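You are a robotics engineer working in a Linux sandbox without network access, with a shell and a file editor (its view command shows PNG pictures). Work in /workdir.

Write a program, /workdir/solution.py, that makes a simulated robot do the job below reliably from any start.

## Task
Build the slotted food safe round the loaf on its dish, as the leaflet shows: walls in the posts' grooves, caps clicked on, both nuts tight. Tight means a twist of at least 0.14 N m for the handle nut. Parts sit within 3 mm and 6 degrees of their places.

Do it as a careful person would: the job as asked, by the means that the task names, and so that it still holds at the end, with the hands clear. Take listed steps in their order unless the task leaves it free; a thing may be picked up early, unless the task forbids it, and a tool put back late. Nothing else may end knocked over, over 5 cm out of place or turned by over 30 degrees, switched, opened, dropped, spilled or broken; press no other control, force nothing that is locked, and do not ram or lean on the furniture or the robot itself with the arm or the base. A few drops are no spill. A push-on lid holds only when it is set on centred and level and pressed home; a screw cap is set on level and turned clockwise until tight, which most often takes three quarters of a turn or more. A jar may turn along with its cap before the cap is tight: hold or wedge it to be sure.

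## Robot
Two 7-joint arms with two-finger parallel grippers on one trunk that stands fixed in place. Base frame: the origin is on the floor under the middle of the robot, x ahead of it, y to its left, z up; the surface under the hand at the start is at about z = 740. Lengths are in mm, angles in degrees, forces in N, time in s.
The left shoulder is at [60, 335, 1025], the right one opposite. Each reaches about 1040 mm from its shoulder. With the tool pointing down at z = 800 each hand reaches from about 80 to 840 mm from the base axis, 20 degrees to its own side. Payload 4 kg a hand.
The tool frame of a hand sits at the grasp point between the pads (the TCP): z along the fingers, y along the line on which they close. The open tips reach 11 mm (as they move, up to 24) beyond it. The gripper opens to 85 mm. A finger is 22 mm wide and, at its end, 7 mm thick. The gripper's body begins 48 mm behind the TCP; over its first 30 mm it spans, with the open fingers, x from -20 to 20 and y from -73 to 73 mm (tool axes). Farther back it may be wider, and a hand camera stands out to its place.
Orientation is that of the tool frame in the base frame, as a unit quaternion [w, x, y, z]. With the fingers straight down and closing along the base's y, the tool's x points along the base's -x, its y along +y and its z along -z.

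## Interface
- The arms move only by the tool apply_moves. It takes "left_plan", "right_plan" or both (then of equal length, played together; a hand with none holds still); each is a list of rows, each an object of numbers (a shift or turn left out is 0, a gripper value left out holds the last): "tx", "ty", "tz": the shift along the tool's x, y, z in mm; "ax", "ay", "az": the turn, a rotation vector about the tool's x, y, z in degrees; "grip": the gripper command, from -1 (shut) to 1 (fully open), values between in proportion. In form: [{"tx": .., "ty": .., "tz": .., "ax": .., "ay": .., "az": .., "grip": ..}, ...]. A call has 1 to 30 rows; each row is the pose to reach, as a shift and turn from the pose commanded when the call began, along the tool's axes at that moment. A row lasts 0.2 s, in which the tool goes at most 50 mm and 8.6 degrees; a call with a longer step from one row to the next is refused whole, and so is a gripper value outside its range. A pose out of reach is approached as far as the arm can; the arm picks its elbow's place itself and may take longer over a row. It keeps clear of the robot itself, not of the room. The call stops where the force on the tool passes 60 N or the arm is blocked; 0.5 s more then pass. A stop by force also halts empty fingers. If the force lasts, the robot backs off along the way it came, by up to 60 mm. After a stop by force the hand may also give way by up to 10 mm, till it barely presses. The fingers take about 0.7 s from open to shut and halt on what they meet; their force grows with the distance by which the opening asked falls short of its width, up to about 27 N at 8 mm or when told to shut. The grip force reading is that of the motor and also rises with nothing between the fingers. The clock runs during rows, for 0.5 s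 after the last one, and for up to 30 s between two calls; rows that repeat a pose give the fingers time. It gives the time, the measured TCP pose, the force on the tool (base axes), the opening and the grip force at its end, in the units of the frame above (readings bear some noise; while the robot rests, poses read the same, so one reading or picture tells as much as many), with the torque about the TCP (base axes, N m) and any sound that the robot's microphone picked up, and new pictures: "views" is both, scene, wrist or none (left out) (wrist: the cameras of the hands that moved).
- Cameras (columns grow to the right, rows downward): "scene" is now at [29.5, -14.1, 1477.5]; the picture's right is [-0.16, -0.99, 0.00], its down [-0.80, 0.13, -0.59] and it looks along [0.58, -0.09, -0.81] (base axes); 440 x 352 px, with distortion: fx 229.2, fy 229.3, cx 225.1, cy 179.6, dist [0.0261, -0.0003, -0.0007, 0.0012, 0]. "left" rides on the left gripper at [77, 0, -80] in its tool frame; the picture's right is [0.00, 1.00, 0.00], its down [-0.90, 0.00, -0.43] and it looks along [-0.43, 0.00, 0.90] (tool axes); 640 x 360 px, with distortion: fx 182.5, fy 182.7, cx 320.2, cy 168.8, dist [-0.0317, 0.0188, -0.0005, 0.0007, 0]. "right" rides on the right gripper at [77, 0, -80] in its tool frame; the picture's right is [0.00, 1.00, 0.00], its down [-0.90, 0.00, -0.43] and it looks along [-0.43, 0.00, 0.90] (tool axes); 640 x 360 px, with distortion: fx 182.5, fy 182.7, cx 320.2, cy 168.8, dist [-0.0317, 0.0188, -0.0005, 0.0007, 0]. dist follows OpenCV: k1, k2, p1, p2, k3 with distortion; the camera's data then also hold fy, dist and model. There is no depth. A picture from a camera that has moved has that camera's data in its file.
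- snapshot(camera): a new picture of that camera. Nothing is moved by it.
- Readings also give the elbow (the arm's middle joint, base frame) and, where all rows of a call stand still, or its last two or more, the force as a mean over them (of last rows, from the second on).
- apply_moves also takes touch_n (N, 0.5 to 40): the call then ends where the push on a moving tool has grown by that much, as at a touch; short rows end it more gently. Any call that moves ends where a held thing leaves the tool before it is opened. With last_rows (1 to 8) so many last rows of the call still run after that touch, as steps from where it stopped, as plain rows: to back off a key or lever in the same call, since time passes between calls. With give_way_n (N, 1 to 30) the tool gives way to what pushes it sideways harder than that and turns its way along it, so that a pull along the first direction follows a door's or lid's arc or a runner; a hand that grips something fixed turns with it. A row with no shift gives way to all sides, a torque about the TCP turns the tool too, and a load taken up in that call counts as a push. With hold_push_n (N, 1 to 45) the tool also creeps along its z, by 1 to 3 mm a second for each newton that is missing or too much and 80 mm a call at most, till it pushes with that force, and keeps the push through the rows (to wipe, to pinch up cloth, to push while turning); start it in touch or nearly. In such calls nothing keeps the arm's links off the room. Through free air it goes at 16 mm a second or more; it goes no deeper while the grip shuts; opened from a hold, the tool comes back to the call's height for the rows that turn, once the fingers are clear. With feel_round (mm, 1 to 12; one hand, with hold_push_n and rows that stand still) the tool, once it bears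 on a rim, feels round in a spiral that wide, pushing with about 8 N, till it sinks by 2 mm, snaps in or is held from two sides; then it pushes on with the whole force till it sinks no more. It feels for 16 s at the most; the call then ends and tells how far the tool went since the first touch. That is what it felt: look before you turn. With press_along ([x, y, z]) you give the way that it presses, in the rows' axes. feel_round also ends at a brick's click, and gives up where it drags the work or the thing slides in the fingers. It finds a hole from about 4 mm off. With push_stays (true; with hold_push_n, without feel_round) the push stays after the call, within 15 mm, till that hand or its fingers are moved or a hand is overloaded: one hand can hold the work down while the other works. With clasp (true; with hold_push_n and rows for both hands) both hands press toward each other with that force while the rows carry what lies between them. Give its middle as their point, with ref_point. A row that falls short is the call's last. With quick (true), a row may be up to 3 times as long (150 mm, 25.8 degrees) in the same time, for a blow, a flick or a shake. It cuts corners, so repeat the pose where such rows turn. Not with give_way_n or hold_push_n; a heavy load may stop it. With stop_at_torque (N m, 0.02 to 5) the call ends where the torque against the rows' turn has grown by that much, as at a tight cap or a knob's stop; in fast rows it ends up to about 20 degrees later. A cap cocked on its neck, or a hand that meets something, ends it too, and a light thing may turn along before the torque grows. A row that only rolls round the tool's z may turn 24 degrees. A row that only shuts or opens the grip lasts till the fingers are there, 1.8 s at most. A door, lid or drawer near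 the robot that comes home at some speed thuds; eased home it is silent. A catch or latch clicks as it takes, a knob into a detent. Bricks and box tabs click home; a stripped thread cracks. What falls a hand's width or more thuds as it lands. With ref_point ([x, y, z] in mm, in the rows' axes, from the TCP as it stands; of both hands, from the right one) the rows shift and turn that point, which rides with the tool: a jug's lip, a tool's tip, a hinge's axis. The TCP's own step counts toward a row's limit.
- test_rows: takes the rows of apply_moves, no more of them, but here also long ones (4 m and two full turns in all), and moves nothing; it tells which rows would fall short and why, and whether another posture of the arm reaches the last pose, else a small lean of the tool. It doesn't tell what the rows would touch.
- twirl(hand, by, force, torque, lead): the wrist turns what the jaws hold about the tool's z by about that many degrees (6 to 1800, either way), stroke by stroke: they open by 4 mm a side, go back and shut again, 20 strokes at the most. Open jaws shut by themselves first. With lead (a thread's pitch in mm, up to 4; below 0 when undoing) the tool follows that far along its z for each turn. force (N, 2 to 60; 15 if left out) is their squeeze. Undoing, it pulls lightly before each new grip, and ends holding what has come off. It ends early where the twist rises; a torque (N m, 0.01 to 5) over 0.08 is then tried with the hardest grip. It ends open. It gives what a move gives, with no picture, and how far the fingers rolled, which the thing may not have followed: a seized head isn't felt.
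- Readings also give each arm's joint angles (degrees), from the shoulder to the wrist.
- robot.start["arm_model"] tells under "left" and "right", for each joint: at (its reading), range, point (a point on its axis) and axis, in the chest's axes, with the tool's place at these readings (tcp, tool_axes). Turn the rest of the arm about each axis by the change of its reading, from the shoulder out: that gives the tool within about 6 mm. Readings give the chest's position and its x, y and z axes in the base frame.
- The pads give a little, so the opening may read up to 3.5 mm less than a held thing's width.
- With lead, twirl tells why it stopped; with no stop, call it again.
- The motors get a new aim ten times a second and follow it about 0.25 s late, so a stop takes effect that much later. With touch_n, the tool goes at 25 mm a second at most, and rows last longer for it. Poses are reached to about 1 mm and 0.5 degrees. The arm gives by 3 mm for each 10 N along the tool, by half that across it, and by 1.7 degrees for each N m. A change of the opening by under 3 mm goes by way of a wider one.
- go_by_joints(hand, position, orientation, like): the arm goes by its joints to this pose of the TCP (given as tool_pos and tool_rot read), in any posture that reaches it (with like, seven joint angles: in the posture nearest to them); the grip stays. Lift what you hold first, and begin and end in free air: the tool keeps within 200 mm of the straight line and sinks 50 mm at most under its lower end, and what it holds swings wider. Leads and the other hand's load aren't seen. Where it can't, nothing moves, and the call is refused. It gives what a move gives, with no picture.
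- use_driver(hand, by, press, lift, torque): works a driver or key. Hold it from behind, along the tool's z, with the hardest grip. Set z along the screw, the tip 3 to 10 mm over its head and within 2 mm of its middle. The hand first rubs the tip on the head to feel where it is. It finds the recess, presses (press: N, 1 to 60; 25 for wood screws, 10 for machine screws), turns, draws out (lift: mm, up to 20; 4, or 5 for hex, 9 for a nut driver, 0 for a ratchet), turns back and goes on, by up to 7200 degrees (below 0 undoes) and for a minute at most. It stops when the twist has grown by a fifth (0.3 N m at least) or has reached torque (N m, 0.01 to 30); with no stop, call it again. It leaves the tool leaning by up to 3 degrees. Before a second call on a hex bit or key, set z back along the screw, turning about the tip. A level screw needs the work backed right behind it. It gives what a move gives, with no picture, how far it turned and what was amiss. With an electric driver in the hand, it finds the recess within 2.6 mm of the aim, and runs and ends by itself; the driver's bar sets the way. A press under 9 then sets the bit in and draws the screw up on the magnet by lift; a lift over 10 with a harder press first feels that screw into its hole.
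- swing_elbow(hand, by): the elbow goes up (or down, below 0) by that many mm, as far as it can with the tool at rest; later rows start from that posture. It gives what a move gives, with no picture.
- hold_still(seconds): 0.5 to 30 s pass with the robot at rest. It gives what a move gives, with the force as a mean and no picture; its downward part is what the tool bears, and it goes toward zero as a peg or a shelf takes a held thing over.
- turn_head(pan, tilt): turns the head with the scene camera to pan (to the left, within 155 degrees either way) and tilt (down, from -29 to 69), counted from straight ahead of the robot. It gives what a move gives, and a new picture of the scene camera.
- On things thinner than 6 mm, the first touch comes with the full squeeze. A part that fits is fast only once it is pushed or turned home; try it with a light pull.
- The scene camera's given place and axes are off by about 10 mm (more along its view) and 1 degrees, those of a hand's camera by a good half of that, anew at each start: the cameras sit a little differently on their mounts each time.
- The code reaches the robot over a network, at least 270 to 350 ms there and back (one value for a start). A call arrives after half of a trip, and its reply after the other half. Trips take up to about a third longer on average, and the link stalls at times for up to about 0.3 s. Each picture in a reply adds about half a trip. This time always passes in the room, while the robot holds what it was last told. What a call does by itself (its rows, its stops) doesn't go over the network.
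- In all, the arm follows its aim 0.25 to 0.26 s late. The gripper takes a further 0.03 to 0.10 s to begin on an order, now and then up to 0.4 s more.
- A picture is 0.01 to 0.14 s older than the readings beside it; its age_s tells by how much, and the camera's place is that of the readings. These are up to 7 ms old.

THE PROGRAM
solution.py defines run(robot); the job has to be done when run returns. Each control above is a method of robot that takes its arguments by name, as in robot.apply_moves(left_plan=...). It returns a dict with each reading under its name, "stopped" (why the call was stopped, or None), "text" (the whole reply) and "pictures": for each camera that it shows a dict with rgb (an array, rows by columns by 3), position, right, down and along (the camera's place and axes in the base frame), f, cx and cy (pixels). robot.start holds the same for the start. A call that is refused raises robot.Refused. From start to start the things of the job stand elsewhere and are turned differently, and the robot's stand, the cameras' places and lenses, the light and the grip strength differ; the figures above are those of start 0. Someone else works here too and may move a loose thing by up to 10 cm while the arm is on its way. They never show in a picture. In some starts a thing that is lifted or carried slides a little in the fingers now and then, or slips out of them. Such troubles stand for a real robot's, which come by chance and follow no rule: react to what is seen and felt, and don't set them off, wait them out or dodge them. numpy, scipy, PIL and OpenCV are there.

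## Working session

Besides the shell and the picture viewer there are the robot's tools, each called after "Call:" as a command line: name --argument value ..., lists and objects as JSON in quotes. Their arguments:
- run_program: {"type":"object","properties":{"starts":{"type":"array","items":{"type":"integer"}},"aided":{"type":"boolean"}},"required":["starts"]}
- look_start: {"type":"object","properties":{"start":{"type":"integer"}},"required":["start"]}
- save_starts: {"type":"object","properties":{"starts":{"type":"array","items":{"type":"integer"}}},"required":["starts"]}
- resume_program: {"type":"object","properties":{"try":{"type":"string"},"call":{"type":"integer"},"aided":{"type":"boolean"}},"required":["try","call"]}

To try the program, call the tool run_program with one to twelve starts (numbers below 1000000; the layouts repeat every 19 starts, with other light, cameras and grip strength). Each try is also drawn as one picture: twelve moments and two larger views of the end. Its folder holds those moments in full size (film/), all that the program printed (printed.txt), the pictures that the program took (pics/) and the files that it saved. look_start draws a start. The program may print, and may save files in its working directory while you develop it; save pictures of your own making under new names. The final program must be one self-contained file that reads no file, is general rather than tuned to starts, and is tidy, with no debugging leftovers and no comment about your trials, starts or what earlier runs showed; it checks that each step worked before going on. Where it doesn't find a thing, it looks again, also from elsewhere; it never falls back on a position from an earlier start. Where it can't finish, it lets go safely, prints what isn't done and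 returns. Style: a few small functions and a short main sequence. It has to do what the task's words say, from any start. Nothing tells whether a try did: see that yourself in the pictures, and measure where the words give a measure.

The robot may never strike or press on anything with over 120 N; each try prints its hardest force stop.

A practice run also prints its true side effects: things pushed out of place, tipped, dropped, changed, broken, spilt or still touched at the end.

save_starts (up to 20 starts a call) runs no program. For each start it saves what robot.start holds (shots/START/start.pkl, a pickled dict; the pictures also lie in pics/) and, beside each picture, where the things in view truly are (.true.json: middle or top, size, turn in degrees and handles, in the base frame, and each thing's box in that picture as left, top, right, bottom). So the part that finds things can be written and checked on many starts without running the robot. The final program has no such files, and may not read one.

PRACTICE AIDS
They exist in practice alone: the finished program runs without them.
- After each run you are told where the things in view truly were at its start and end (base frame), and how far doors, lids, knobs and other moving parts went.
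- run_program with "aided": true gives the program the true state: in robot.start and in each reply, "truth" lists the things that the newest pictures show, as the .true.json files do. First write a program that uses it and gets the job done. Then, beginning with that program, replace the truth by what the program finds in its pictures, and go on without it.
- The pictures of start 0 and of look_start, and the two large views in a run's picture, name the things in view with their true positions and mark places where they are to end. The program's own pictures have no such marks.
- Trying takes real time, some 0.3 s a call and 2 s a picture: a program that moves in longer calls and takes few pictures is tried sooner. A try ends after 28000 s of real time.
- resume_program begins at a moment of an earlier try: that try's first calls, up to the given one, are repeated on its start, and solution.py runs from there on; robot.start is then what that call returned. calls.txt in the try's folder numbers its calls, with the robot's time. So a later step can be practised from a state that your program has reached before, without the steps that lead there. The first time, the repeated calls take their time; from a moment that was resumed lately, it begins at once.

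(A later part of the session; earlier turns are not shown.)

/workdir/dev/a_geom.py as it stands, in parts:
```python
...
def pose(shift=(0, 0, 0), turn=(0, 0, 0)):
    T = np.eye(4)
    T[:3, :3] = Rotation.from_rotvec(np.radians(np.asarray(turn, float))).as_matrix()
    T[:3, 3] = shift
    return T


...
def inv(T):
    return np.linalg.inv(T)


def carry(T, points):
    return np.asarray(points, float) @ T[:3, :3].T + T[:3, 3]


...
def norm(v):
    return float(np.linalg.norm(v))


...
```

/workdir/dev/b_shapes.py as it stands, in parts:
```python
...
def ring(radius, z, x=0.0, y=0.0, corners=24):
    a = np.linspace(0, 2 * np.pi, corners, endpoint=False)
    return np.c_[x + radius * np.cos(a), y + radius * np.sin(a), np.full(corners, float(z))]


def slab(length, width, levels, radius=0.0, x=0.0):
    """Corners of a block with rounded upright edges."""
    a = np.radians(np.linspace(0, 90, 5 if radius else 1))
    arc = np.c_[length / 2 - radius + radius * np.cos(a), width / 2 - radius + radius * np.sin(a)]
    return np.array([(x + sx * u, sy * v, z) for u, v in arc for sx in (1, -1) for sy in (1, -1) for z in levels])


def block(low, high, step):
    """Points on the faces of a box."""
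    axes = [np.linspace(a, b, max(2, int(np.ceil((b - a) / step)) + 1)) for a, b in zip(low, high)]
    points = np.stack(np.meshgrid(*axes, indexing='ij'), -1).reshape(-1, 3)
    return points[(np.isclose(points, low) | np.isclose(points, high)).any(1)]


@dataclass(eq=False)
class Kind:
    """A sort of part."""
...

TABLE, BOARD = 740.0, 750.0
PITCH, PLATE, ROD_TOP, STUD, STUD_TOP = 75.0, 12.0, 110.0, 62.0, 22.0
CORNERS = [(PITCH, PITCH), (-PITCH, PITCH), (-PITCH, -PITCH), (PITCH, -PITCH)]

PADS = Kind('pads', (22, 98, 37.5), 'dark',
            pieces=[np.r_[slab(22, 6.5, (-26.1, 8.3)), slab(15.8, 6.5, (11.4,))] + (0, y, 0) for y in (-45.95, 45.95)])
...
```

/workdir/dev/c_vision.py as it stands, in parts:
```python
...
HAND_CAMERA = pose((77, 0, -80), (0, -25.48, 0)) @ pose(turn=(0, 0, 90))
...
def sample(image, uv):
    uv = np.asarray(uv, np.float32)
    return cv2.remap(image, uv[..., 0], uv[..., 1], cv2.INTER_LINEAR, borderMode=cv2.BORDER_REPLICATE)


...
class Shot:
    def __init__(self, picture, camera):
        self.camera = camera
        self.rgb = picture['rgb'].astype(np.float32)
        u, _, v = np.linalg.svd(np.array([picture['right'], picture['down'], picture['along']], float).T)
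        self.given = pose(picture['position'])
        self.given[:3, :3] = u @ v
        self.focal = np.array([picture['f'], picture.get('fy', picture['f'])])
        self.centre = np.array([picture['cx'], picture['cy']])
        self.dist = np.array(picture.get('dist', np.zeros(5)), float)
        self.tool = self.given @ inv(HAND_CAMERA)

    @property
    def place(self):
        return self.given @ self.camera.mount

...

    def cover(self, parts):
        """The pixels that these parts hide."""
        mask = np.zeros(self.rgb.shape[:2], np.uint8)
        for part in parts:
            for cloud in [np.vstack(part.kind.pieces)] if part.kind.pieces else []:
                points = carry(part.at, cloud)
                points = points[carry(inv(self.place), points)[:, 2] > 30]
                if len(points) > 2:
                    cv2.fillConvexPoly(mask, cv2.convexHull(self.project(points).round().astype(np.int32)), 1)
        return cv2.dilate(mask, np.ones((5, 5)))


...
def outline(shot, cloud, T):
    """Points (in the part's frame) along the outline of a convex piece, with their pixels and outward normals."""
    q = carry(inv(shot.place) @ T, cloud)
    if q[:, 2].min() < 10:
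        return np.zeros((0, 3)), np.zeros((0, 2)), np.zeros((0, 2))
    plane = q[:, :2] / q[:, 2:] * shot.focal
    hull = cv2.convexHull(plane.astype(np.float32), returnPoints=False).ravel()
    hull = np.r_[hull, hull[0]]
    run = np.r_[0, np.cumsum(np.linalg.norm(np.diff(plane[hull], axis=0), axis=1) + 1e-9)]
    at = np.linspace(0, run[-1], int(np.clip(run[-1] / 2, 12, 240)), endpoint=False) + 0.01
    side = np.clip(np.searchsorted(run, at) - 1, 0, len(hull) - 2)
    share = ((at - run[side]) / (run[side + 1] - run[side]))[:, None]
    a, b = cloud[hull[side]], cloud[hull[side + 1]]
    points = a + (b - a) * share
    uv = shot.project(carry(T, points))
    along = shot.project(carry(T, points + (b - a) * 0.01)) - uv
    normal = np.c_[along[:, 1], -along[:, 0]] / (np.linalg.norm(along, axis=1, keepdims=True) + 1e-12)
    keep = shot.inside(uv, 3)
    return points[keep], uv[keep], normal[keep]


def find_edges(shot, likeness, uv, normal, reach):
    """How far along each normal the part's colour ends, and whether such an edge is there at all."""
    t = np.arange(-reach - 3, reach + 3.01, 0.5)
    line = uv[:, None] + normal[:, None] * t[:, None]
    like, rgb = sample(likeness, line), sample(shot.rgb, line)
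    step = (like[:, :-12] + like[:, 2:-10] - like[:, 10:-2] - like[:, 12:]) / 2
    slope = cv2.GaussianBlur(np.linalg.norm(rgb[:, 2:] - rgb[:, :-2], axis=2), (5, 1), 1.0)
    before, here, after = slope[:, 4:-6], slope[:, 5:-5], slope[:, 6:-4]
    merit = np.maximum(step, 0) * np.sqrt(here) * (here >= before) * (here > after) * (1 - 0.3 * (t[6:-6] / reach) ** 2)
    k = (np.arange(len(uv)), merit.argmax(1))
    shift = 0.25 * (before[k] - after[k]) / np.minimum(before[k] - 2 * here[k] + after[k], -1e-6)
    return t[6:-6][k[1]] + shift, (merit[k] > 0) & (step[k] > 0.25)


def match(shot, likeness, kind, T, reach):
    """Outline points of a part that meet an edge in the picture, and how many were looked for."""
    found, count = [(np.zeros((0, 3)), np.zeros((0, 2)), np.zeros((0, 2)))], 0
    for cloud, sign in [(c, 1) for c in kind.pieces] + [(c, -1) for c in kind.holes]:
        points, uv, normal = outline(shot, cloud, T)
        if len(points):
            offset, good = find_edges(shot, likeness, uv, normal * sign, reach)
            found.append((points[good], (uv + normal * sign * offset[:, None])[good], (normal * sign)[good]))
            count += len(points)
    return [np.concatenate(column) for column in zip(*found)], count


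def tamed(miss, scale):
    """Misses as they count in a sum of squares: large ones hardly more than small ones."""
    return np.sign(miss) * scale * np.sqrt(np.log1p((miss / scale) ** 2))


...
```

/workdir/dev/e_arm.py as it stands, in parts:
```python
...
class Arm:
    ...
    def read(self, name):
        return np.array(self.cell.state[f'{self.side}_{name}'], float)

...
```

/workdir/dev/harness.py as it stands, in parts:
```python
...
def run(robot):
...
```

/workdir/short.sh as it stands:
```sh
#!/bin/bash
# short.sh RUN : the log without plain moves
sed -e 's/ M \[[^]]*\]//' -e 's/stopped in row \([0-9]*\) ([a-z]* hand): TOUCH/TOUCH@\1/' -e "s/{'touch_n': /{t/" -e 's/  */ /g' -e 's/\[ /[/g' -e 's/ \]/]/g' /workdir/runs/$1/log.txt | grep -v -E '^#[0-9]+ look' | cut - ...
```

```bash
cd /workdir && paste runs/012_start10/calls.txt runs/013_start10/calls.txt | awk 'NR%12==0 || (NR>24 && NR<34)' | head -32; ./short.sh 013_start10 250 | head -60
```

```text
12 27.4 s snapshot	12 27.4 s snapshot
24 54.4 s apply_moves	24 54.4 s apply_moves
25 54.7 s snapshot	25 54.7 s snapshot
26 58.0 s apply_moves	26 58.0 s apply_moves
27 58.4 s snapshot	27 58.4 s snapshot
28 65.3 s apply_moves	28 65.3 s apply_moves
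29 65.7 s snapshot	29 65.7 s snapshot
30 67.4 s apply_moves	30 67.4 s apply_moves
31 68.9 s apply_moves	31 68.9 s apply_moves
32 70.2 s apply_moves	32 70.2 s apply_moves
33 71.6 s apply_moves	33 71.6 s apply_moves
36 78.4 s apply_moves	36 78.4 s apply_moves
48 105.3 s apply_moves	48 105.3 s apply_moves
60 129.1 s apply_moves	60 129.4 s apply_moves
72 159.6 s apply_moves	72 159.3 s apply_moves
84 187.8 s apply_moves	84 187.7 s apply_moves
96 206.5 s apply_moves	96 206.6 s apply_moves
108 235.2 s apply_moves	108 233.5 s apply_moves
120 268.2 s snapshot	120 263.6 s snapshot
132 291.7 s snapshot	132 283.1 s snapshot
144 317.7 s apply_moves	144 308.5 s apply_moves
156 345.0 s apply_moves	156 335.8 s apply_moves
168 370.9 s apply_moves	168 362.0 s apply_moves
180 392.2 s apply_moves	180 381.3 s apply_moves
192 422.8 s apply_moves	192 411.7 s apply_moves
204 443.5 s apply_moves	204 434.1 s apply_moves
216 464.6 s apply_moves	216 457.8 s apply_moves
228 494.7 s apply_moves	228 482.8 s apply_moves
240 516.2 s apply_moves	240 508.8 s apply_moves
	252 534.0 s apply_moves
MOVE cap left 1.55 [713.22 296.63 740. 0. 0. 0.] -> [75. -75. 101. 0. 0. 0.] lean 0.00
#190 t405 apply r 23 [338.5 -575.9 1029.8] F [0.6 1.1 -0.5] op 26.80 0.10 
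#191 t406 apply r 3 [330.6 -600.4 1029.6] F [1.1 0.1 -0.7] op 26.80 0.00 
#192 t412 apply l 22 [713.2 297.6 812.] F [0.4 -0.2 0.3] op 30.00 0.00 
 fit cap share 1.00 shift [0.13 0.17 0.02] turn [0. 0. 0.] at [713.34 296.8 740.02] yaw 0.00
#194 t414 apply l 3 [714.3 296.4 777.4] F [0.3 0.2 -0.6] op 30.00 0.10 
#195 t415 apply l 4 {t6} [712.8 296.7 767.2] F [0.6 0.1 0.3] op 30.00 0.00 
#196 t417 apply l 1 [712.9 296.7 767.3] F [-0.2 0. 0.3] op 16.70 39.00 
#197 t418 apply l 3 [713.2 296.7 797.8] F [0.5 0. 0.1] op 16.70 38.60 
#198 t423 apply l 19 [446.4 -143. 905.2] F [0.1 0.4 -0.7] op 16.70 39.00 
 fit cap share 0.93 shift [0.1 0.34 0.] turn [0.4 0.01 0.02] at [446.54 -142.82 877.91] yaw -90.21
 fit base share 0.03 shift [-0.88 -0. 0.] turn [0. 0. 0.05] at [521.45 -69.34 750.] yaw -89.96
#200 t425 apply l 3 [446. -144.2 895.3] F [0.4 0.1 0.6] op 16.70 38.70 
#201 t426 apply l 2 [446.7 -144.3 890.] F [0.2 0.1 -0.3] op 16.70 38.80 
#202 t429 apply l 10 {t6} [446.8 -144.2 873.5] F [0.5 0.4 0.2] op 16.70 39.10 
HEIGHT -4.78 off [0.35 0.13]
#203 t432 apply l 8 {t12} [446.2 -144.5 858.2] F [0. 0.5 -0.2] op 16.70 39.10 
PRESS 12 [-0.25 -0.17 -20.08] 1435.2] | left joints allow a turn about the tool's z of: [160.0, -240.0] | chest position: [-0.1, 0.1, 1024.8] | chest axes: [[1.0, 0.0, 0.0], [0.0, 1.0, 0.0], [0.0, 0.0, 1.0]] | head pan, tilt: [-4.5, 66.7]
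#204 t434 apply l 8 {t20} [446.4 -143.8 842.1] F [0. 0.3 -1.2] op 16.70 38.60 
PRESS 20 [-0.05 0.53 -36.18] 1435.2] | left joints allow a turn about the tool's z of: [160.0, -240.0] | chest position: [-0.1, 0.1, 1024.8] | chest axes: [[1.0, 0.0, 0.0], [0.0, 1.0, 0.0], [0.0, 0.0, 1.0]] | head pan, tilt: [-4.5, 66.7]
#205 t436 apply l 8 {t30} [446.7 -144.2 826.3] F [-0.3 0.1 -0.3] op 16.70 38.80 
PRESS 30 [0.25 0.13 -51.98] 1435.2] | left joints allow a turn about the tool's z of: [160.0, -240.0] | chest position: [-0.1, 0.1, 1024.8] | chest axes: [[1.0, 0.0, 0.0], [0.0, 1.0, 0.0], [0.0, 0.0, 1.0]] | head pan, tilt: [-4.5, 66.7]
#206 t439 apply l 8 {t40} [446.5 -143.9 810.1] F [1.2 0.4 -0.7] op 16.70 38.40 
PRESS 40 [0.05 0.43 -68.18] 1435.2] | left joints allow a turn about the tool's z of: [160.0, -240.0] | chest position: [-0.1, 0.1, 1024.8] | chest axes: [[1.0, 0.0, 0.0], [0.0, 1.0, 0.0], [0.0, 0.0, 1.0]] | head pan, tilt: [-4.5, 66.7]
#207 t440 apply l 1 [446.5 -144. 810.5] F [-0.4 -0.4 0.4] op 29.80 0.10 
#208 t442 apply l 3 [446.6 -144.2 856.] F [0.1 -0.1 -0.3] op 29.80 0.10 
 fit cap share 0.17 shift [4.5 0.38 0.08] turn [0. 0. -0.] at [451.01 -144.01 851.08] yaw -89.96
== CK 209 cap wall 68 cpu 2
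MOVE cap left 1.57 [683.59 192.71 740. 0. 0. 0.] -> [-75. -75. 101. 0. 0. 90.] lean 0.00
#210 t448 apply l 19 [684.1 191.4 814.] F [-0.3 -0.4 -0.4] op 29.80 0.00 
 fit cap share 1.00 shift [-0.04 0.07 0.02] turn [0. 0. 0.] at [683.54 192.78 740.02] yaw 0.00
#212 t450 apply l 3 [683.5 192.6 775.3] F [0.7 -1.1 0.5] op 29.80 0.00 
#213 t451 apply l 3 {t6} [682.9 192.1 768.2] F [0.3 -0.4 -0.2] op 29.80 0.00 
#214 t453 apply l 1 [682.9 192.1 768.2] F [0.2 -0.5 -0.1] op 16.70 38.70 
#215 t454 apply l 3 [682.7 193.6 798.6] F [-0.8 -0.1 -0.5] op 16.70 38.40 
#216 t458 apply l 14 [448. 3.4 902.5] F [0.1 0.6 0.3] op 16.70 38.70 
 fit cap share 0.84 shift [-0.21 -0.15 -0.01] turn [0.05 0.36 -0.02] at [448.35 3.41 874.5] yaw 0.31
 fit base share 0.01 shift [-0.29 -0.46 0.] turn [0. 0. -0.08] at [522.03 -69.8 750.] yaw -90.09
#218 t460 apply l 2 [447.2 4.9 895.8] F [-1. 0.1 -0.4] op 16.70 38.70 
#219 t461 apply l 2 [445.7 5.1 891.4] F [0.6 0.6 0.2] op 16.70 38.80 
#220 t464 apply l 10 {t6} [446.9 5.6 875.3] F [0.9 -0.8 -0.7] op 16.70 38.20 
HEIGHT -3.86 off [0.35 0.51]
#221 t466 apply l 8 {t12} [447. 5.6 859.5] F [0.6 -0.6 0.2] op 16.70 38.80 
PRESS 12 [0.45 0.51 -19.66] 1435.2] | left joints allow a turn about the tool's z of: [260.0, -180.0] | chest position: [-0.1, 0.1, 1024.8] | chest axes: [[1.0, 0.0, 0.0], [0.0, 1.0, 0.0], [0.0, 0.0, 1.0]] | head pan, tilt: [-4.5, 66.7]
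#222 t469 apply l 8 {t20} [446.6 5. 844.3] F [0.2 0.9 -0.2] op 16.70 39.10 
PRESS 20 [0.05 -0.09 -34.86] 1435.2] | left joints allow a turn about the tool's z of: [260.0, -180.0] | chest position: [-0.1, 0.1, 1024.8] | chest axes: [[1.0, 0.0, 0.0], [0.0, 1.0, 0.0], [0.0, 0.0, 1.0]] | head pan, tilt: [-4.5, 66.7]
#223 t471 apply l 8 {t30} [447. 5.1 827.6] F [0.6 -0.4 -0.1] op 16.70 39.00 
PRESS 30 [0.45 0.01 -51.56] 1435.2] | left joints allow a turn about the tool's z of: [260.0, -180.0] | chest position: [-0.1, 0.1, 1024.8] | chest axes: [[1.0, 0.0, 0.0], [0.0, 1.0, 0.0], [0.0, 0.0, 1.0]] | head pan, tilt: [-4.5, 66.7]
#224 t474 apply l 8 {t40} [447.2 4.6 812.] F [0.2 -0.3 0.9] op 16.70 38.50 
PRESS 40 [0.65 -0.49 -67.16] 1435.2] | left joints allow a turn about the tool's z of: [260.0, -180.0] | chest position: [-0.1, 0.1, 1024.8] | chest axes: [[1.0, 0.0, 0.0], [0.0, 1.0, 0.0], [0.0, 0.0, 1.0]] | head pan, tilt: [-4.5, 66.7]
#225 t475 apply l 1 [447.2 4.7 812.] F [-0.3 0.5 -0.3] op 30.00 0.10 
#226 t476 apply l 3 [446.5 4.7 856.6] F [0.4 0.1 -0.2] op 30.00 0.10 
 fit cap share 0.00 shift [0. -0. 0.] turn [0. 0. -0.] at [447.16 5.32 851.] yaw -0.09
== CK 227 cap wall 118 cpu 3
MOVE cap right 2.51 [509.18 240.58 750. 0. 0. 0.] -> [75. 75. 101. 0. 0. 165.] lean 12.00
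#228 t483 apply l 22 [332.5 601.9 1027.8] F [0.5 0.2 0.9] op 30.00 0.10 
#229 t490 apply r 30 [509.5 236.1 825.4] F [-0.1 -0.4 -1.2] op 30.10 0.10 
 fit cap share 0.88 shift [-0.33 -1.53 0.03] turn [0. 0. 0.] at [508.84 239.05 750.03] yaw 0.00
#231 t492 apply r 3 [507.6 236. 786.4] F [-0.6 0.7 0.] op 30.10 0.00 
#232 t494 apply r 4 {t6} [507.1 235.2 776.4] F [-0.5 0.2 -0.7] op 30.10 0.10 
```

View /workdir/runs/013_start10/film.png

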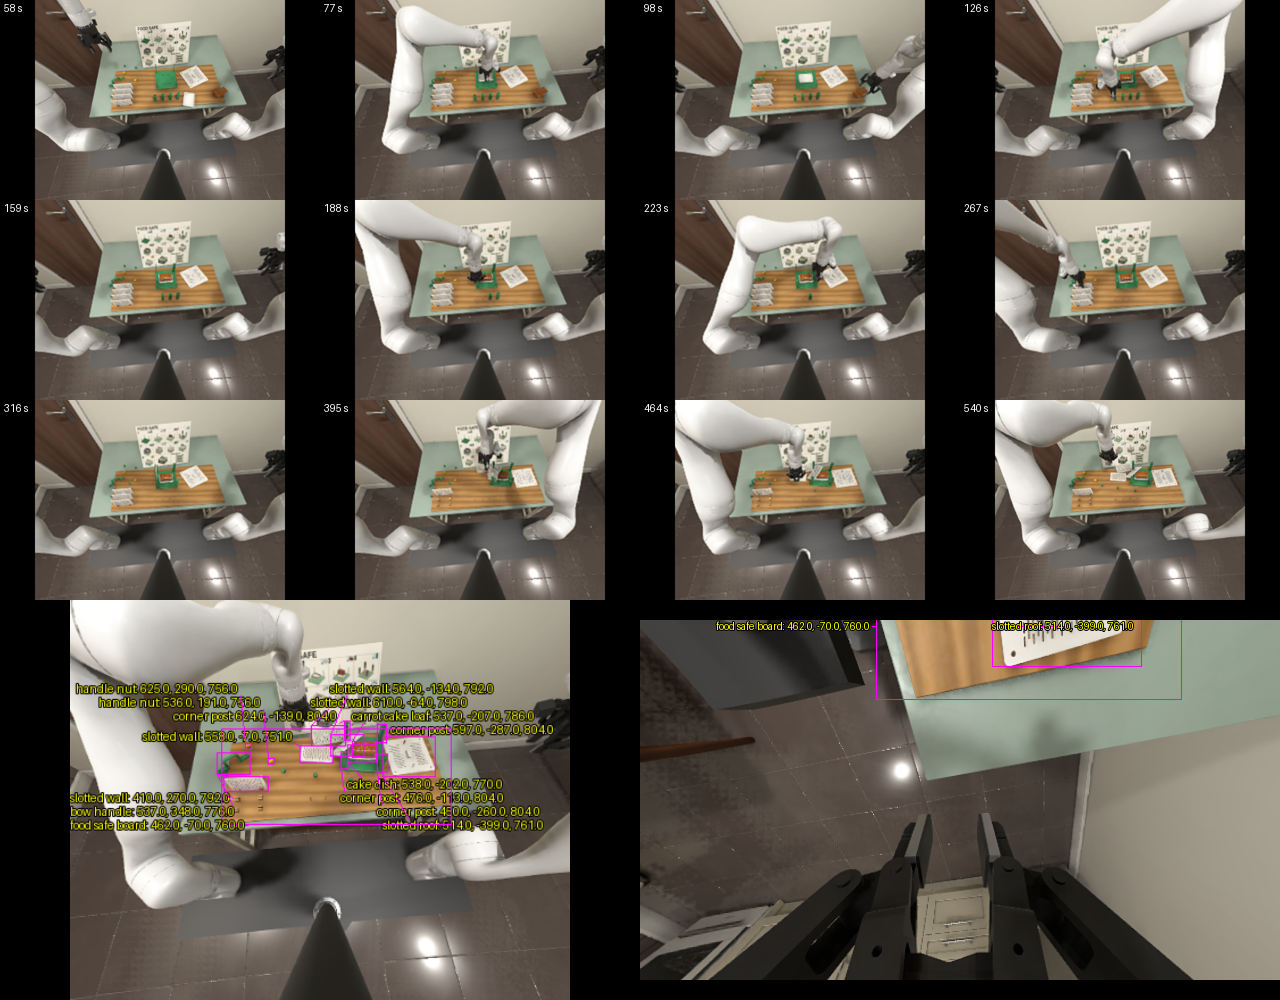

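```bash
cd /workdir && ./short.sh 013_start10 200 | grep -v PRESS | tail -28 | head -16; cat runs/013_start10/printed.txt | tail -3
```

```text
#244 t518 apply r 1 [599.8 -148.6 872.1] F [-0.8 0.4 -0.5] op 29.60 0.00 
#245 t520 apply r 3 [600.2 -147.2 886.1] F [0.2 0.8 -0.4] op 30.10 0.10 
 fit cap share 0.02 shift [0.3 -2.29 0.07] turn [0. 0. 0.] at [595.44 -147.27 851.07] yaw 74.98
== CK 246 cap wall 204 cpu 4
MOVE cap left 5.36 [404.41 383.73 740. 0. 0. 0.] -> [-75. 75. 101. 0. 0. 180.] lean 12.00
#247 t526 apply r 20 [327.8 -600.8 1030.2] F [-1. 0.3 0.1] op 30.10 0.10 
#248 t529 apply l 14 [404.9 387.3 813.] F [0.6 0. 0.2] op 30.00 0.00 
 fit cap share 0.87 shift [-0.27 -1.85 0.02] turn [0. 0. 0.] at [404.15 381.88 740.02] yaw 0.00
#250 t531 apply l 3 [403.8 384.9 775.] F [0. 0.8 0.4] op 30.00 0.10 
#251 t533 apply l 3 {t6} [403.6 386. 767.9] F [0.2 0.1 0.3] op 30.00 0.10 
#252 t534 apply l 1 [403.7 386. 768.] F [-0.3 0.4 0.6] op 17.10 38.80 
#253 t536 apply l 3 [405. 385.9 798.8] F [0.2 0.3 0.2] op 17.10 39.20 
#254 t540 apply l 23 [571.6 41. 923.5] F [-1.5 -1.2 -1.9] op 0.00 31.60 stopped in row 20 (left hand): the held thing left the tool; the commanded pose is now the measured one heard=thud
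Traceback (most recent call last):
 File "solution.py", line 897, in run
 try: experiment(cell)
EXC Trouble('the left hand did not get through: stopped in row 20 (left hand): the held thing left the tool; the commanded pose is now the measured one')
```

```bash
cd /workdir && python3 - <<'E'
s=open('dev/b_shapes.py').read()
a=s.index('@dataclass(eq=False)\nclass Kind'); b=s.index('TABLE, BOARD =')
s=s[:a]+'''def box(length, width, low, high, x=0.0, y=0.0):
    return np.array([(x - length / 2, y - width / 2, low), (x + length / 2, y + width / 2, high)])


@dataclass(eq=False)
class Kind:
    """A sort of part."""
    name: str
    boxes: list                     # the room that it takes
    colour: str = ''
    period: float = 180             # the turn after which it looks the same
    pieces: list = ()               # convex pieces that make its outline
    holes: list = ()
    patches: list = ()              # level patches that give it away: colour, height, length, width, free rim
    marks: list = ()                # dark places that tell its quarter turns apart
    loose: tuple = ()               # how far a rough find may be off, along and about its axes

    @cached_property
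    def size(self):
        return np.ptp(np.vstack(self.boxes), axis=0)

    @cached_property
    def skin(self):
        return np.vstack([block(low, high, 12) for low, high in self.boxes])


@dataclass(eq=False)
class Part:
    kind: Kind
    at: np.ndarray
    fitted: bool = False

    def distance(self, points):
        """How far the nearest of the points is from the part; below 0 inside it."""
        local = carry(inv(self.at), points)
        over = np.array([np.maximum(low - local, local - high) for low, high in self.kind.boxes])
        return (np.linalg.norm(np.maximum(over, 0), axis=-1) + np.minimum(over.max(-1), 0)).min()

    def hides(self, eye, points):
        """Which of the points lie behind the part."""
        eye, points = carry(inv(self.at), eye), carry(inv(self.at), points)
        t = (np.array(self.kind.boxes)[:, :, None] + np.array([-0.7, 0.7])[:, None, None] - eye) / (points - eye + 1e-9)
        enter, leave = t.min(1).max(-1), t.max(1).min(-1)
        return ((enter < leave) & (leave > 0) & (enter < 0.985)).any(0)


'''+s[b:]
a=s.index("PADS = Kind")
s=s[:a]+'''PADS = Kind('pads', [], 'dark',
            pieces=[np.r_[slab(22, 6.5, (-26.1, 8.3)), slab(15.8, 6.5, (11.4,))] + (0, y, 0) for y in (-45.95, 45.95)])
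ROD = Kind('rod', [box(6, 6, 0, ROD_TOP)])
STANDS = {'wall': Kind('rack', [box(120, 20, 0, 25)]), 'post': Kind('pin', [box(4, 4, 0, 35)])}
PLANK = Kind('board', [box(880, 380, 0, 10)], 'wood', pieces=[slab(880, 380, (0, 10))],
             patches=[('wood', 0, 880, 380, 15)], loose=(15, 15, 0, 0, 0, 2))
BASE = Kind('base', [box(180, 180, 0, PLATE)], 'green', loose=(20, 20, 0, 0, 0, 10), patches=[('green', PLATE, 180, 180, 15)],
            pieces=[np.r_[slab(172, 172, (0,)), slab(178.5, 178.5, (3.5, 10.3)), slab(177, 177, (11.2,))]],
            marks=[p for s in (-1, 1) for u in range(-16, 17, 4) for p in ((61 * s, u, 13), (u, 45 * s, 13))])
LEAFLET = Kind('leaflet', [box(420, 6, 0, 297)], 'white', 360, [block((-210, -1, 0), (210, 1, 297), 30)],
               patches=[('white', -5, 420, 24, 20)], loose=(15, 10, 0, 1, 0, 2))
DISH = Kind('dish', [box(116, 84, 0, 16)], 'white', patches=[('white', 12, 116, 84, 12)], loose=(8, 8, 3, 0, 0, 6),
            pieces=[np.r_[slab(114, 82, (11,), 9), slab(116, 84, (14, 15), 9.5), slab(113, 81, (16.3,), 8)]])
LOAF = Kind('loaf', [box(96, 52, 0, 40)], 'brown', patches=[('brown', 30, 96, 52, 20)], loose=(8, 8, 4, 3, 3, 10),
            pieces=[np.r_[slab(96, 52, (1,), 4), slab(94, 50.5, (36,), 5), slab(90, 46.5, (39,), 5)]])
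POST = Kind('post', [box(20, 20, 0, 85)], 'green', 360, [slab(20, 20, (0, 85), 1.5), slab(20, 20, (85,), 1.5)], loose=(6, 6, 1, 0, 0, 20),
            patches=[('green', 40, 18, 18, 15), ('green', 78, 18, 18, 15)], marks=[(8, 0, 85), (0, 8, 85)])
WALL = Kind('wall', [box(137, 3, 0, 84)], 'white', pieces=[np.r_[slab(137, 3, (3, 81)), slab(131, 3, (0, 84))]],
            patches=[('rim', 83, 134, 4, 6)], loose=(5, 3, 0, 3, 0, 3))
ROOF = Kind('roof', [box(180, 180, 0, 4), box(36, 14, 4, 16)] + [box(6, 6, 4, STUD_TOP, x) for x in (-STUD, STUD)], 'white',
            pieces=[slab(179.8, 179.8, (0, 4), 8)], loose=(6, 6, 1, 0.5, 0.5, 4),
            holes=[ring(3.85, 4, x, y) for x, y in CORNERS], patches=[('white', 3, 180, 180, 12)],
            marks=[(x, y, 4) for x in (-14, 0, 14) for y in (-64, -47, -30, 30, 47, 64)])
CAP = Kind('cap', [box(17, 17, 0, 16)], 'green', 0, [np.r_[ring(8, 0), ring(8.5, 10.5), ring(8.5, 12.8), ring(4.8, 16)]],
           patches=[('green', 3, 12, 12, 20)], loose=(6, 6, 8, 0, 0, 0))
HANDLE = Kind('handle', [box(50, 20, 0, 6, x) for x in (-48, 48)] + [box(74, 12, 39, 51)] + [box(12, 12, 6, 39, x) for x in (-31, 31)],
              'green', loose=(8, 6, 8, 2, 5, 5), holes=[ring(3.6, 6, x) for x in (-STUD, STUD)],
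              pieces=[slab(50, 20, (0, 6), 4, x) for x in (-48, 48)]
              + [np.vstack([carry(pose((x, 0, 45), (0, 90, 0)), ring(5.8, 0)) for x in (-20, 20)])],
              patches=[('green', 0, 140, 16, 14), ('green', 40, 60, 9, 10)])
NUT = Kind('nut', [box(21, 21, 0, 12)], 'yellow', 0, [np.r_[ring(10.4, 0), ring(10.4, 12)]],
           [ring(3, 12)], [('yellow', 1, 16, 16, 20)], loose=(6, 6, 8, 0, 0, 0))
KIT = {WALL: 4, POST: 4, ROOF: 1, DISH: 1, LOAF: 1, HANDLE: 1, CAP: 4, NUT: 2}


def tip(opening):
    """How far the fingertips reach beyond the TCP."""
    return float(np.sqrt(61.6 ** 2 - (min(opening, 85) / 2 - 4.8) ** 2) - 37.3)


@cache
def hand(opening):
    """The gripper, its camera and the wrist, in the tool frame."""
    w, e = opening / 2, tip(opening)
    finger = [(15.8, 0, 6.5, e - 3, e), (22, 0, 6.5, e - 38, e - 3), (16, 6.5, 12.5, e - 40, e - 11), (26, 0, 33, e - 62, e - 42)]
    return Kind('hand', [box(length, b - a, low, high, 0, side * (w + (a + b) / 2)) for length, a, b, low, high in finger for side in (-1, 1)]
                + [box(40, 146, -80, -52)])
'''
open('dev/b_shapes.py','w').write(s)

s=open('dev/c_vision.py').read()
s=s.replace('''        self.tool = self.given @ inv(HAND_CAMERA)
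''','''        self.tool = self.given @ inv(HAND_CAMERA)
        self.things = []            # what is known to stand about
''')
s=s.replace('''    def cover(self, parts):''','''    def shows(self, points, kind, T):
        """Which points of a part are not hidden by other things."""
        others = [thing for thing in self.things if thing.kind is not kind or norm((thing.at - T)[:3, 3]) > 15]
        return ~np.any([np.zeros(len(points), bool)] + [thing.hides(self.place[:3, 3], carry(T, points)) for thing in others], 0)

    def cover(self, parts):''')
a=s.index('def find_edges'); b=s.index('def tamed')
s=s[:a]+'''def find_edges(shot, likeness, uv, normal, reach):
    """How far along each normal the part ends, and whether such an edge is there at all.

    Within a short reach, a sharp edge also counts where the same colour goes on behind it."""
    t = np.arange(-reach - 3, reach + 3.01, 0.5)
    line = uv[:, None] + normal[:, None] * t[:, None]
    like, rgb = sample(likeness, line), sample(shot.rgb, line)
    inner, outer = (like[:, :-12] + like[:, 2:-10]) / 2, (like[:, 10:-2] + like[:, 12:]) / 2
    slope = cv2.GaussianBlur(np.linalg.norm(rgb[:, 2:] - rgb[:, :-2], axis=2), (5, 1), 1.0)
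    before, here, after = slope[:, 4:-6], slope[:, 5:-5], slope[:, 6:-4]
    step = np.maximum(inner - outer, 0.35 * np.minimum(inner, outer) * (here > 7) * (reach <= 3))
    merit = step * np.sqrt(here) * (here >= before) * (here > after) * (1 - 0.3 * (t[6:-6] / reach) ** 2)
    k = (np.arange(len(uv)), merit.argmax(1))
    shift = 0.25 * (before[k] - after[k]) / np.minimum(before[k] - 2 * here[k] + after[k], -1e-6)
    return t[6:-6][k[1]] + shift, (merit[k] > 0) & (step[k] > 0.25)


def match(shot, likeness, kind, T, reach):
    """Outline points of a part that meet an edge in the picture, and how many were looked for."""
    traces = [(*outline(shot, cloud, T), sign) for clouds, sign in ((kind.pieces, 1), (kind.holes, -1)) for cloud in clouds]
    points, uv, normal = map(np.concatenate, zip(*[(points, uv, normal * sign) for points, uv, normal, sign in traces]))
    seen = shot.shows(points, kind, T) | (kind is PADS)
    points, uv, normal = points[seen], uv[seen], normal[seen]
    offset, good = find_edges(shot, likeness, uv, normal, reach) if seen.any() else (np.zeros(0), seen[seen])
    return (points[good], (uv + normal * offset[:, None])[good], normal[good]), len(points)


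'''+s[b:]
s=s.replace("at = np.linspace(0, run[-1], int(np.clip(run[-1] / 2, 12, 240)), endpoint=False) + 0.01","at = np.linspace(0, run[-1], int(np.clip(run[-1] / 2, 12, 300)), endpoint=False) + 0.01")
open('dev/c_vision.py','w').write(s)
E
cat dev/t11.py dev/t8.py dev/shapefit.py
```

```text
exec(open('/workdir/dev/t8.py').read().split("if __name__")[0])
import time,sys
NAMES={'wall':'slotted wall','post':'corner post','roof':'slotted roof','dish':'cake dish','loaf':'carrot cake loaf','handle':'bow handle','cap':'rod cap'}
err={}; cal={}
for n in map(int,sys.argv[1:]) if sys.argv[1:] else ALL:
    c,S,cams=survey(n); t=time.time(); tr=truth(n)
    st=pickle.load(open(f'shots/{n}/start.pkl','rb'))
    B=rough_base([Shot(p,Camera()) for p in st['pictures'].values()]); B0=B
    for h in ('right','left'):
        T=gauge(S[h],B); cal[n,h]=(T,cams[h].mount,cams[h].cast)
    shots=S['right']+S['left']
    T=quarter_turned(shots,BASE,T)
    print(n,vec(T)[[0,1,5]],end=' ')
    ch=Chart(T[:2,3]+(-20,0),(320,600),2)
    known=[Part(BASE,T)]
    known+=detect(shots,LEAFLET,1,Chart(T[:2,3]+(200,0),(130,550),2),known)
    pl=detect(shots,PLANK,1,Chart(T[:2,3],(400,650),5),known); print(vec(inv(T)@pl[0].at)[[0,1,5]],end='')
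    for kind,count in KIT.items():
        f=detect(shots,kind,count,ch,known); known+=f
        for p in f:
            mid=carry(p.at,np.array([0,0,{'roof':11}.get(kind.name,kind.size[2]/2)]))
            c=[x for x in tr if x['name']==NAMES.get(kind.name)]
            x=min(c,key=lambda x:norm(mid-x['centre'])) if c else None
            if x and norm(mid-x['centre'])<40:
                e=np.r_[mid-x['centre'],wrap(yaw_of(p.at)-x['yaw'],kind.period) if kind.period else 0,tilt_of(p.at)-x['tilt'],p.info[:2]]
                err.setdefault(kind.name,[]).append(e)
                if np.abs(e[:5]).max()>3.5: print('\n   BAD',kind.name,e,p.info[2],end='')
            if kind.marks: d=np.sort(p.info[2]); err.setdefault('m'+kind.name,[]).append([d[-1]/(d[-2] if kind is POST else d[0])])
    print(' t',round(time.time()-t,1))
    pickle.dump([(p.kind.name,p.at) for p in known+pl],open(f'data/det{n}.pk','wb'))
if not sys.argv[1:]: pickle.dump(cal,open('data/cal.pk','wb'))
for k,e in err.items(): e=np.array(e); print(k,len(e),'mean',e.mean(0),'sd',e.std(0),'min',e.min(0))
exec(open('/workdir/lib.py').read())
import json
def truth(n):
    out={}
    for f in glob.glob(f'shots/{n}/pics/*.true.json'):
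        d=json.load(open(f))
        for t in (d if isinstance(d,list) else d['things']): out[(t['name'],tuple(t['centre']))]=t
    return list(out.values())
def px(shots,T,pts):
    v=[]
    for s in shots:
        uv=s.project(carry(T,pts))[None]; c=sample(s.rgb,uv); ok=s.inside(uv)&(c.max(-1)>90)
        v.append(np.c_[sample(s.ratios,uv)[ok]-s.camera.cast,c[ok][:,1]])
    return np.concatenate(v)
if __name__=='__main__':
  print(truth(0)[0])
  for n in ALL:
    T,shots=calibrated(n); tr=truth(n)
    for sh in (shots[:6],shots[6:]):
        tab=px(sh,T,np.r_[block((140,-500,-10),(160,480,-10),8),block((-200,450,-10),(160,490,-10),8),block((-200,-520,-10),(160,-490,-10),8)])
        o=[np.percentile(tab,[10,50,90],axis=0)]
        for name,pts in (('slotted roof',np.r_[block((-80,-85,-7),(80,-72,-7),5),block((-80,72,-7),(80,85,-7),5)]),('cake dish',block((-50,-35,4),(50,35,4),5))):
            t=[t for t in tr if t['name']==name]
            if t:
                k=[k for k in t[0] if 'turn' in k or 'yaw' in k][0]
                o.append(np.percentile(px(sh,flat(t[0]['centre'],t[0][k]),pts),[10,50,90],axis=0))
        print(n,' | '.join(' '.join('%5.2f'%v for v in a[:,0])+' ;'+' '.join('%5.2f'%v for v in a[:,1])+' ;'+' '.join('%3d'%v for v in a[:,2]) for a in o))
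import sys,time; sys.path.insert(0,'/workdir')
from lib import *
def shapefit(S,make,p0,T,spread,reach=2,it=4,sig=None):
    p=np.array(p0,float); maps=[s.likeness(make(p).colour) for s in S]
    for k in range(it):
        K=make(p); T,sh=fit(S,K,T,spread,(reach,1.5))
        # linearise: hull support distance for each sample
        data=[]
        for s,m in zip(S,maps):
            for ci,(c,sg) in enumerate([(c,1) for c in K.pieces]+[(c,-1) for c in K.holes]):
                P,uv,n=outline(s,c,T)
                if not len(P): continue
                off,good=find_edges(s,m,uv,n*sg,reach)
                tgt=(uv+n*sg*off[:,None])[good]
                if not len(tgt): continue
                q=carry(inv(s.place),carry(T,P[good])); q=q/q[:,2:]
                # ideal-plane target and normal
                Kc=np.array([[s.focal[0],0,s.centre[0]],[0,s.focal[1],s.centre[1]],[0,0,1]])
                und=lambda u: cv2.undistortPointsIter(u.reshape(-1,1,2),Kc,s.dist,None,None,(3,50,1e-9)).reshape(-1,2)
                tn=np.c_[-n[good][:,1],n[good][:,0]]; u0=und(tgt); d=und(tgt+tn*.1)-u0; nn=np.c_[d[:,1],-d[:,0]]; nn/=np.linalg.norm(nn,axis=1,keepdims=True)
                data.append((s,ci,u0,nn))
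        free=np.array(spread)>0
        def f(x):
            K=make(x[:len(p)]); C=K.pieces+K.holes; d=np.zeros(6); d[free]=x[len(p):]; TT=T@pose(d[:3],d[3:]); o=[]
            for s,ci,u0,nn in data:
                q=carry(inv(s.place)@TT,C[ci]); q=q[:,:2]/q[:,2:]
                o.append(((q@nn.T).max(0)-(u0*nn).sum(1))*182.5)
            return np.r_[np.concatenate(o),(x[:len(p)]-p0)*(0.3 if sig is None else np.array(sig))]
        r=least_squares(f,np.r_[p,np.zeros(free.sum())],loss='cauchy',f_scale=.3,diff_step=None); p=r.x[:len(p)]
        d=np.zeros(6); d[free]=r.x[len(p):]; T=T@pose(d[:3],d[3:])
    print(p,vec(T),'share',round(sh,2),'mad',np.median(abs(r.fun)).round(3))
    return make(p),T
R='/workdir/runs/005_start18/'
cam=Camera(); cam.mount=pose([1.666, -6.959, 11.331],[0.02, 0.017, -0.437])
def rs(*n): return [load(R+'r_'+i,cam) for i in n]
```

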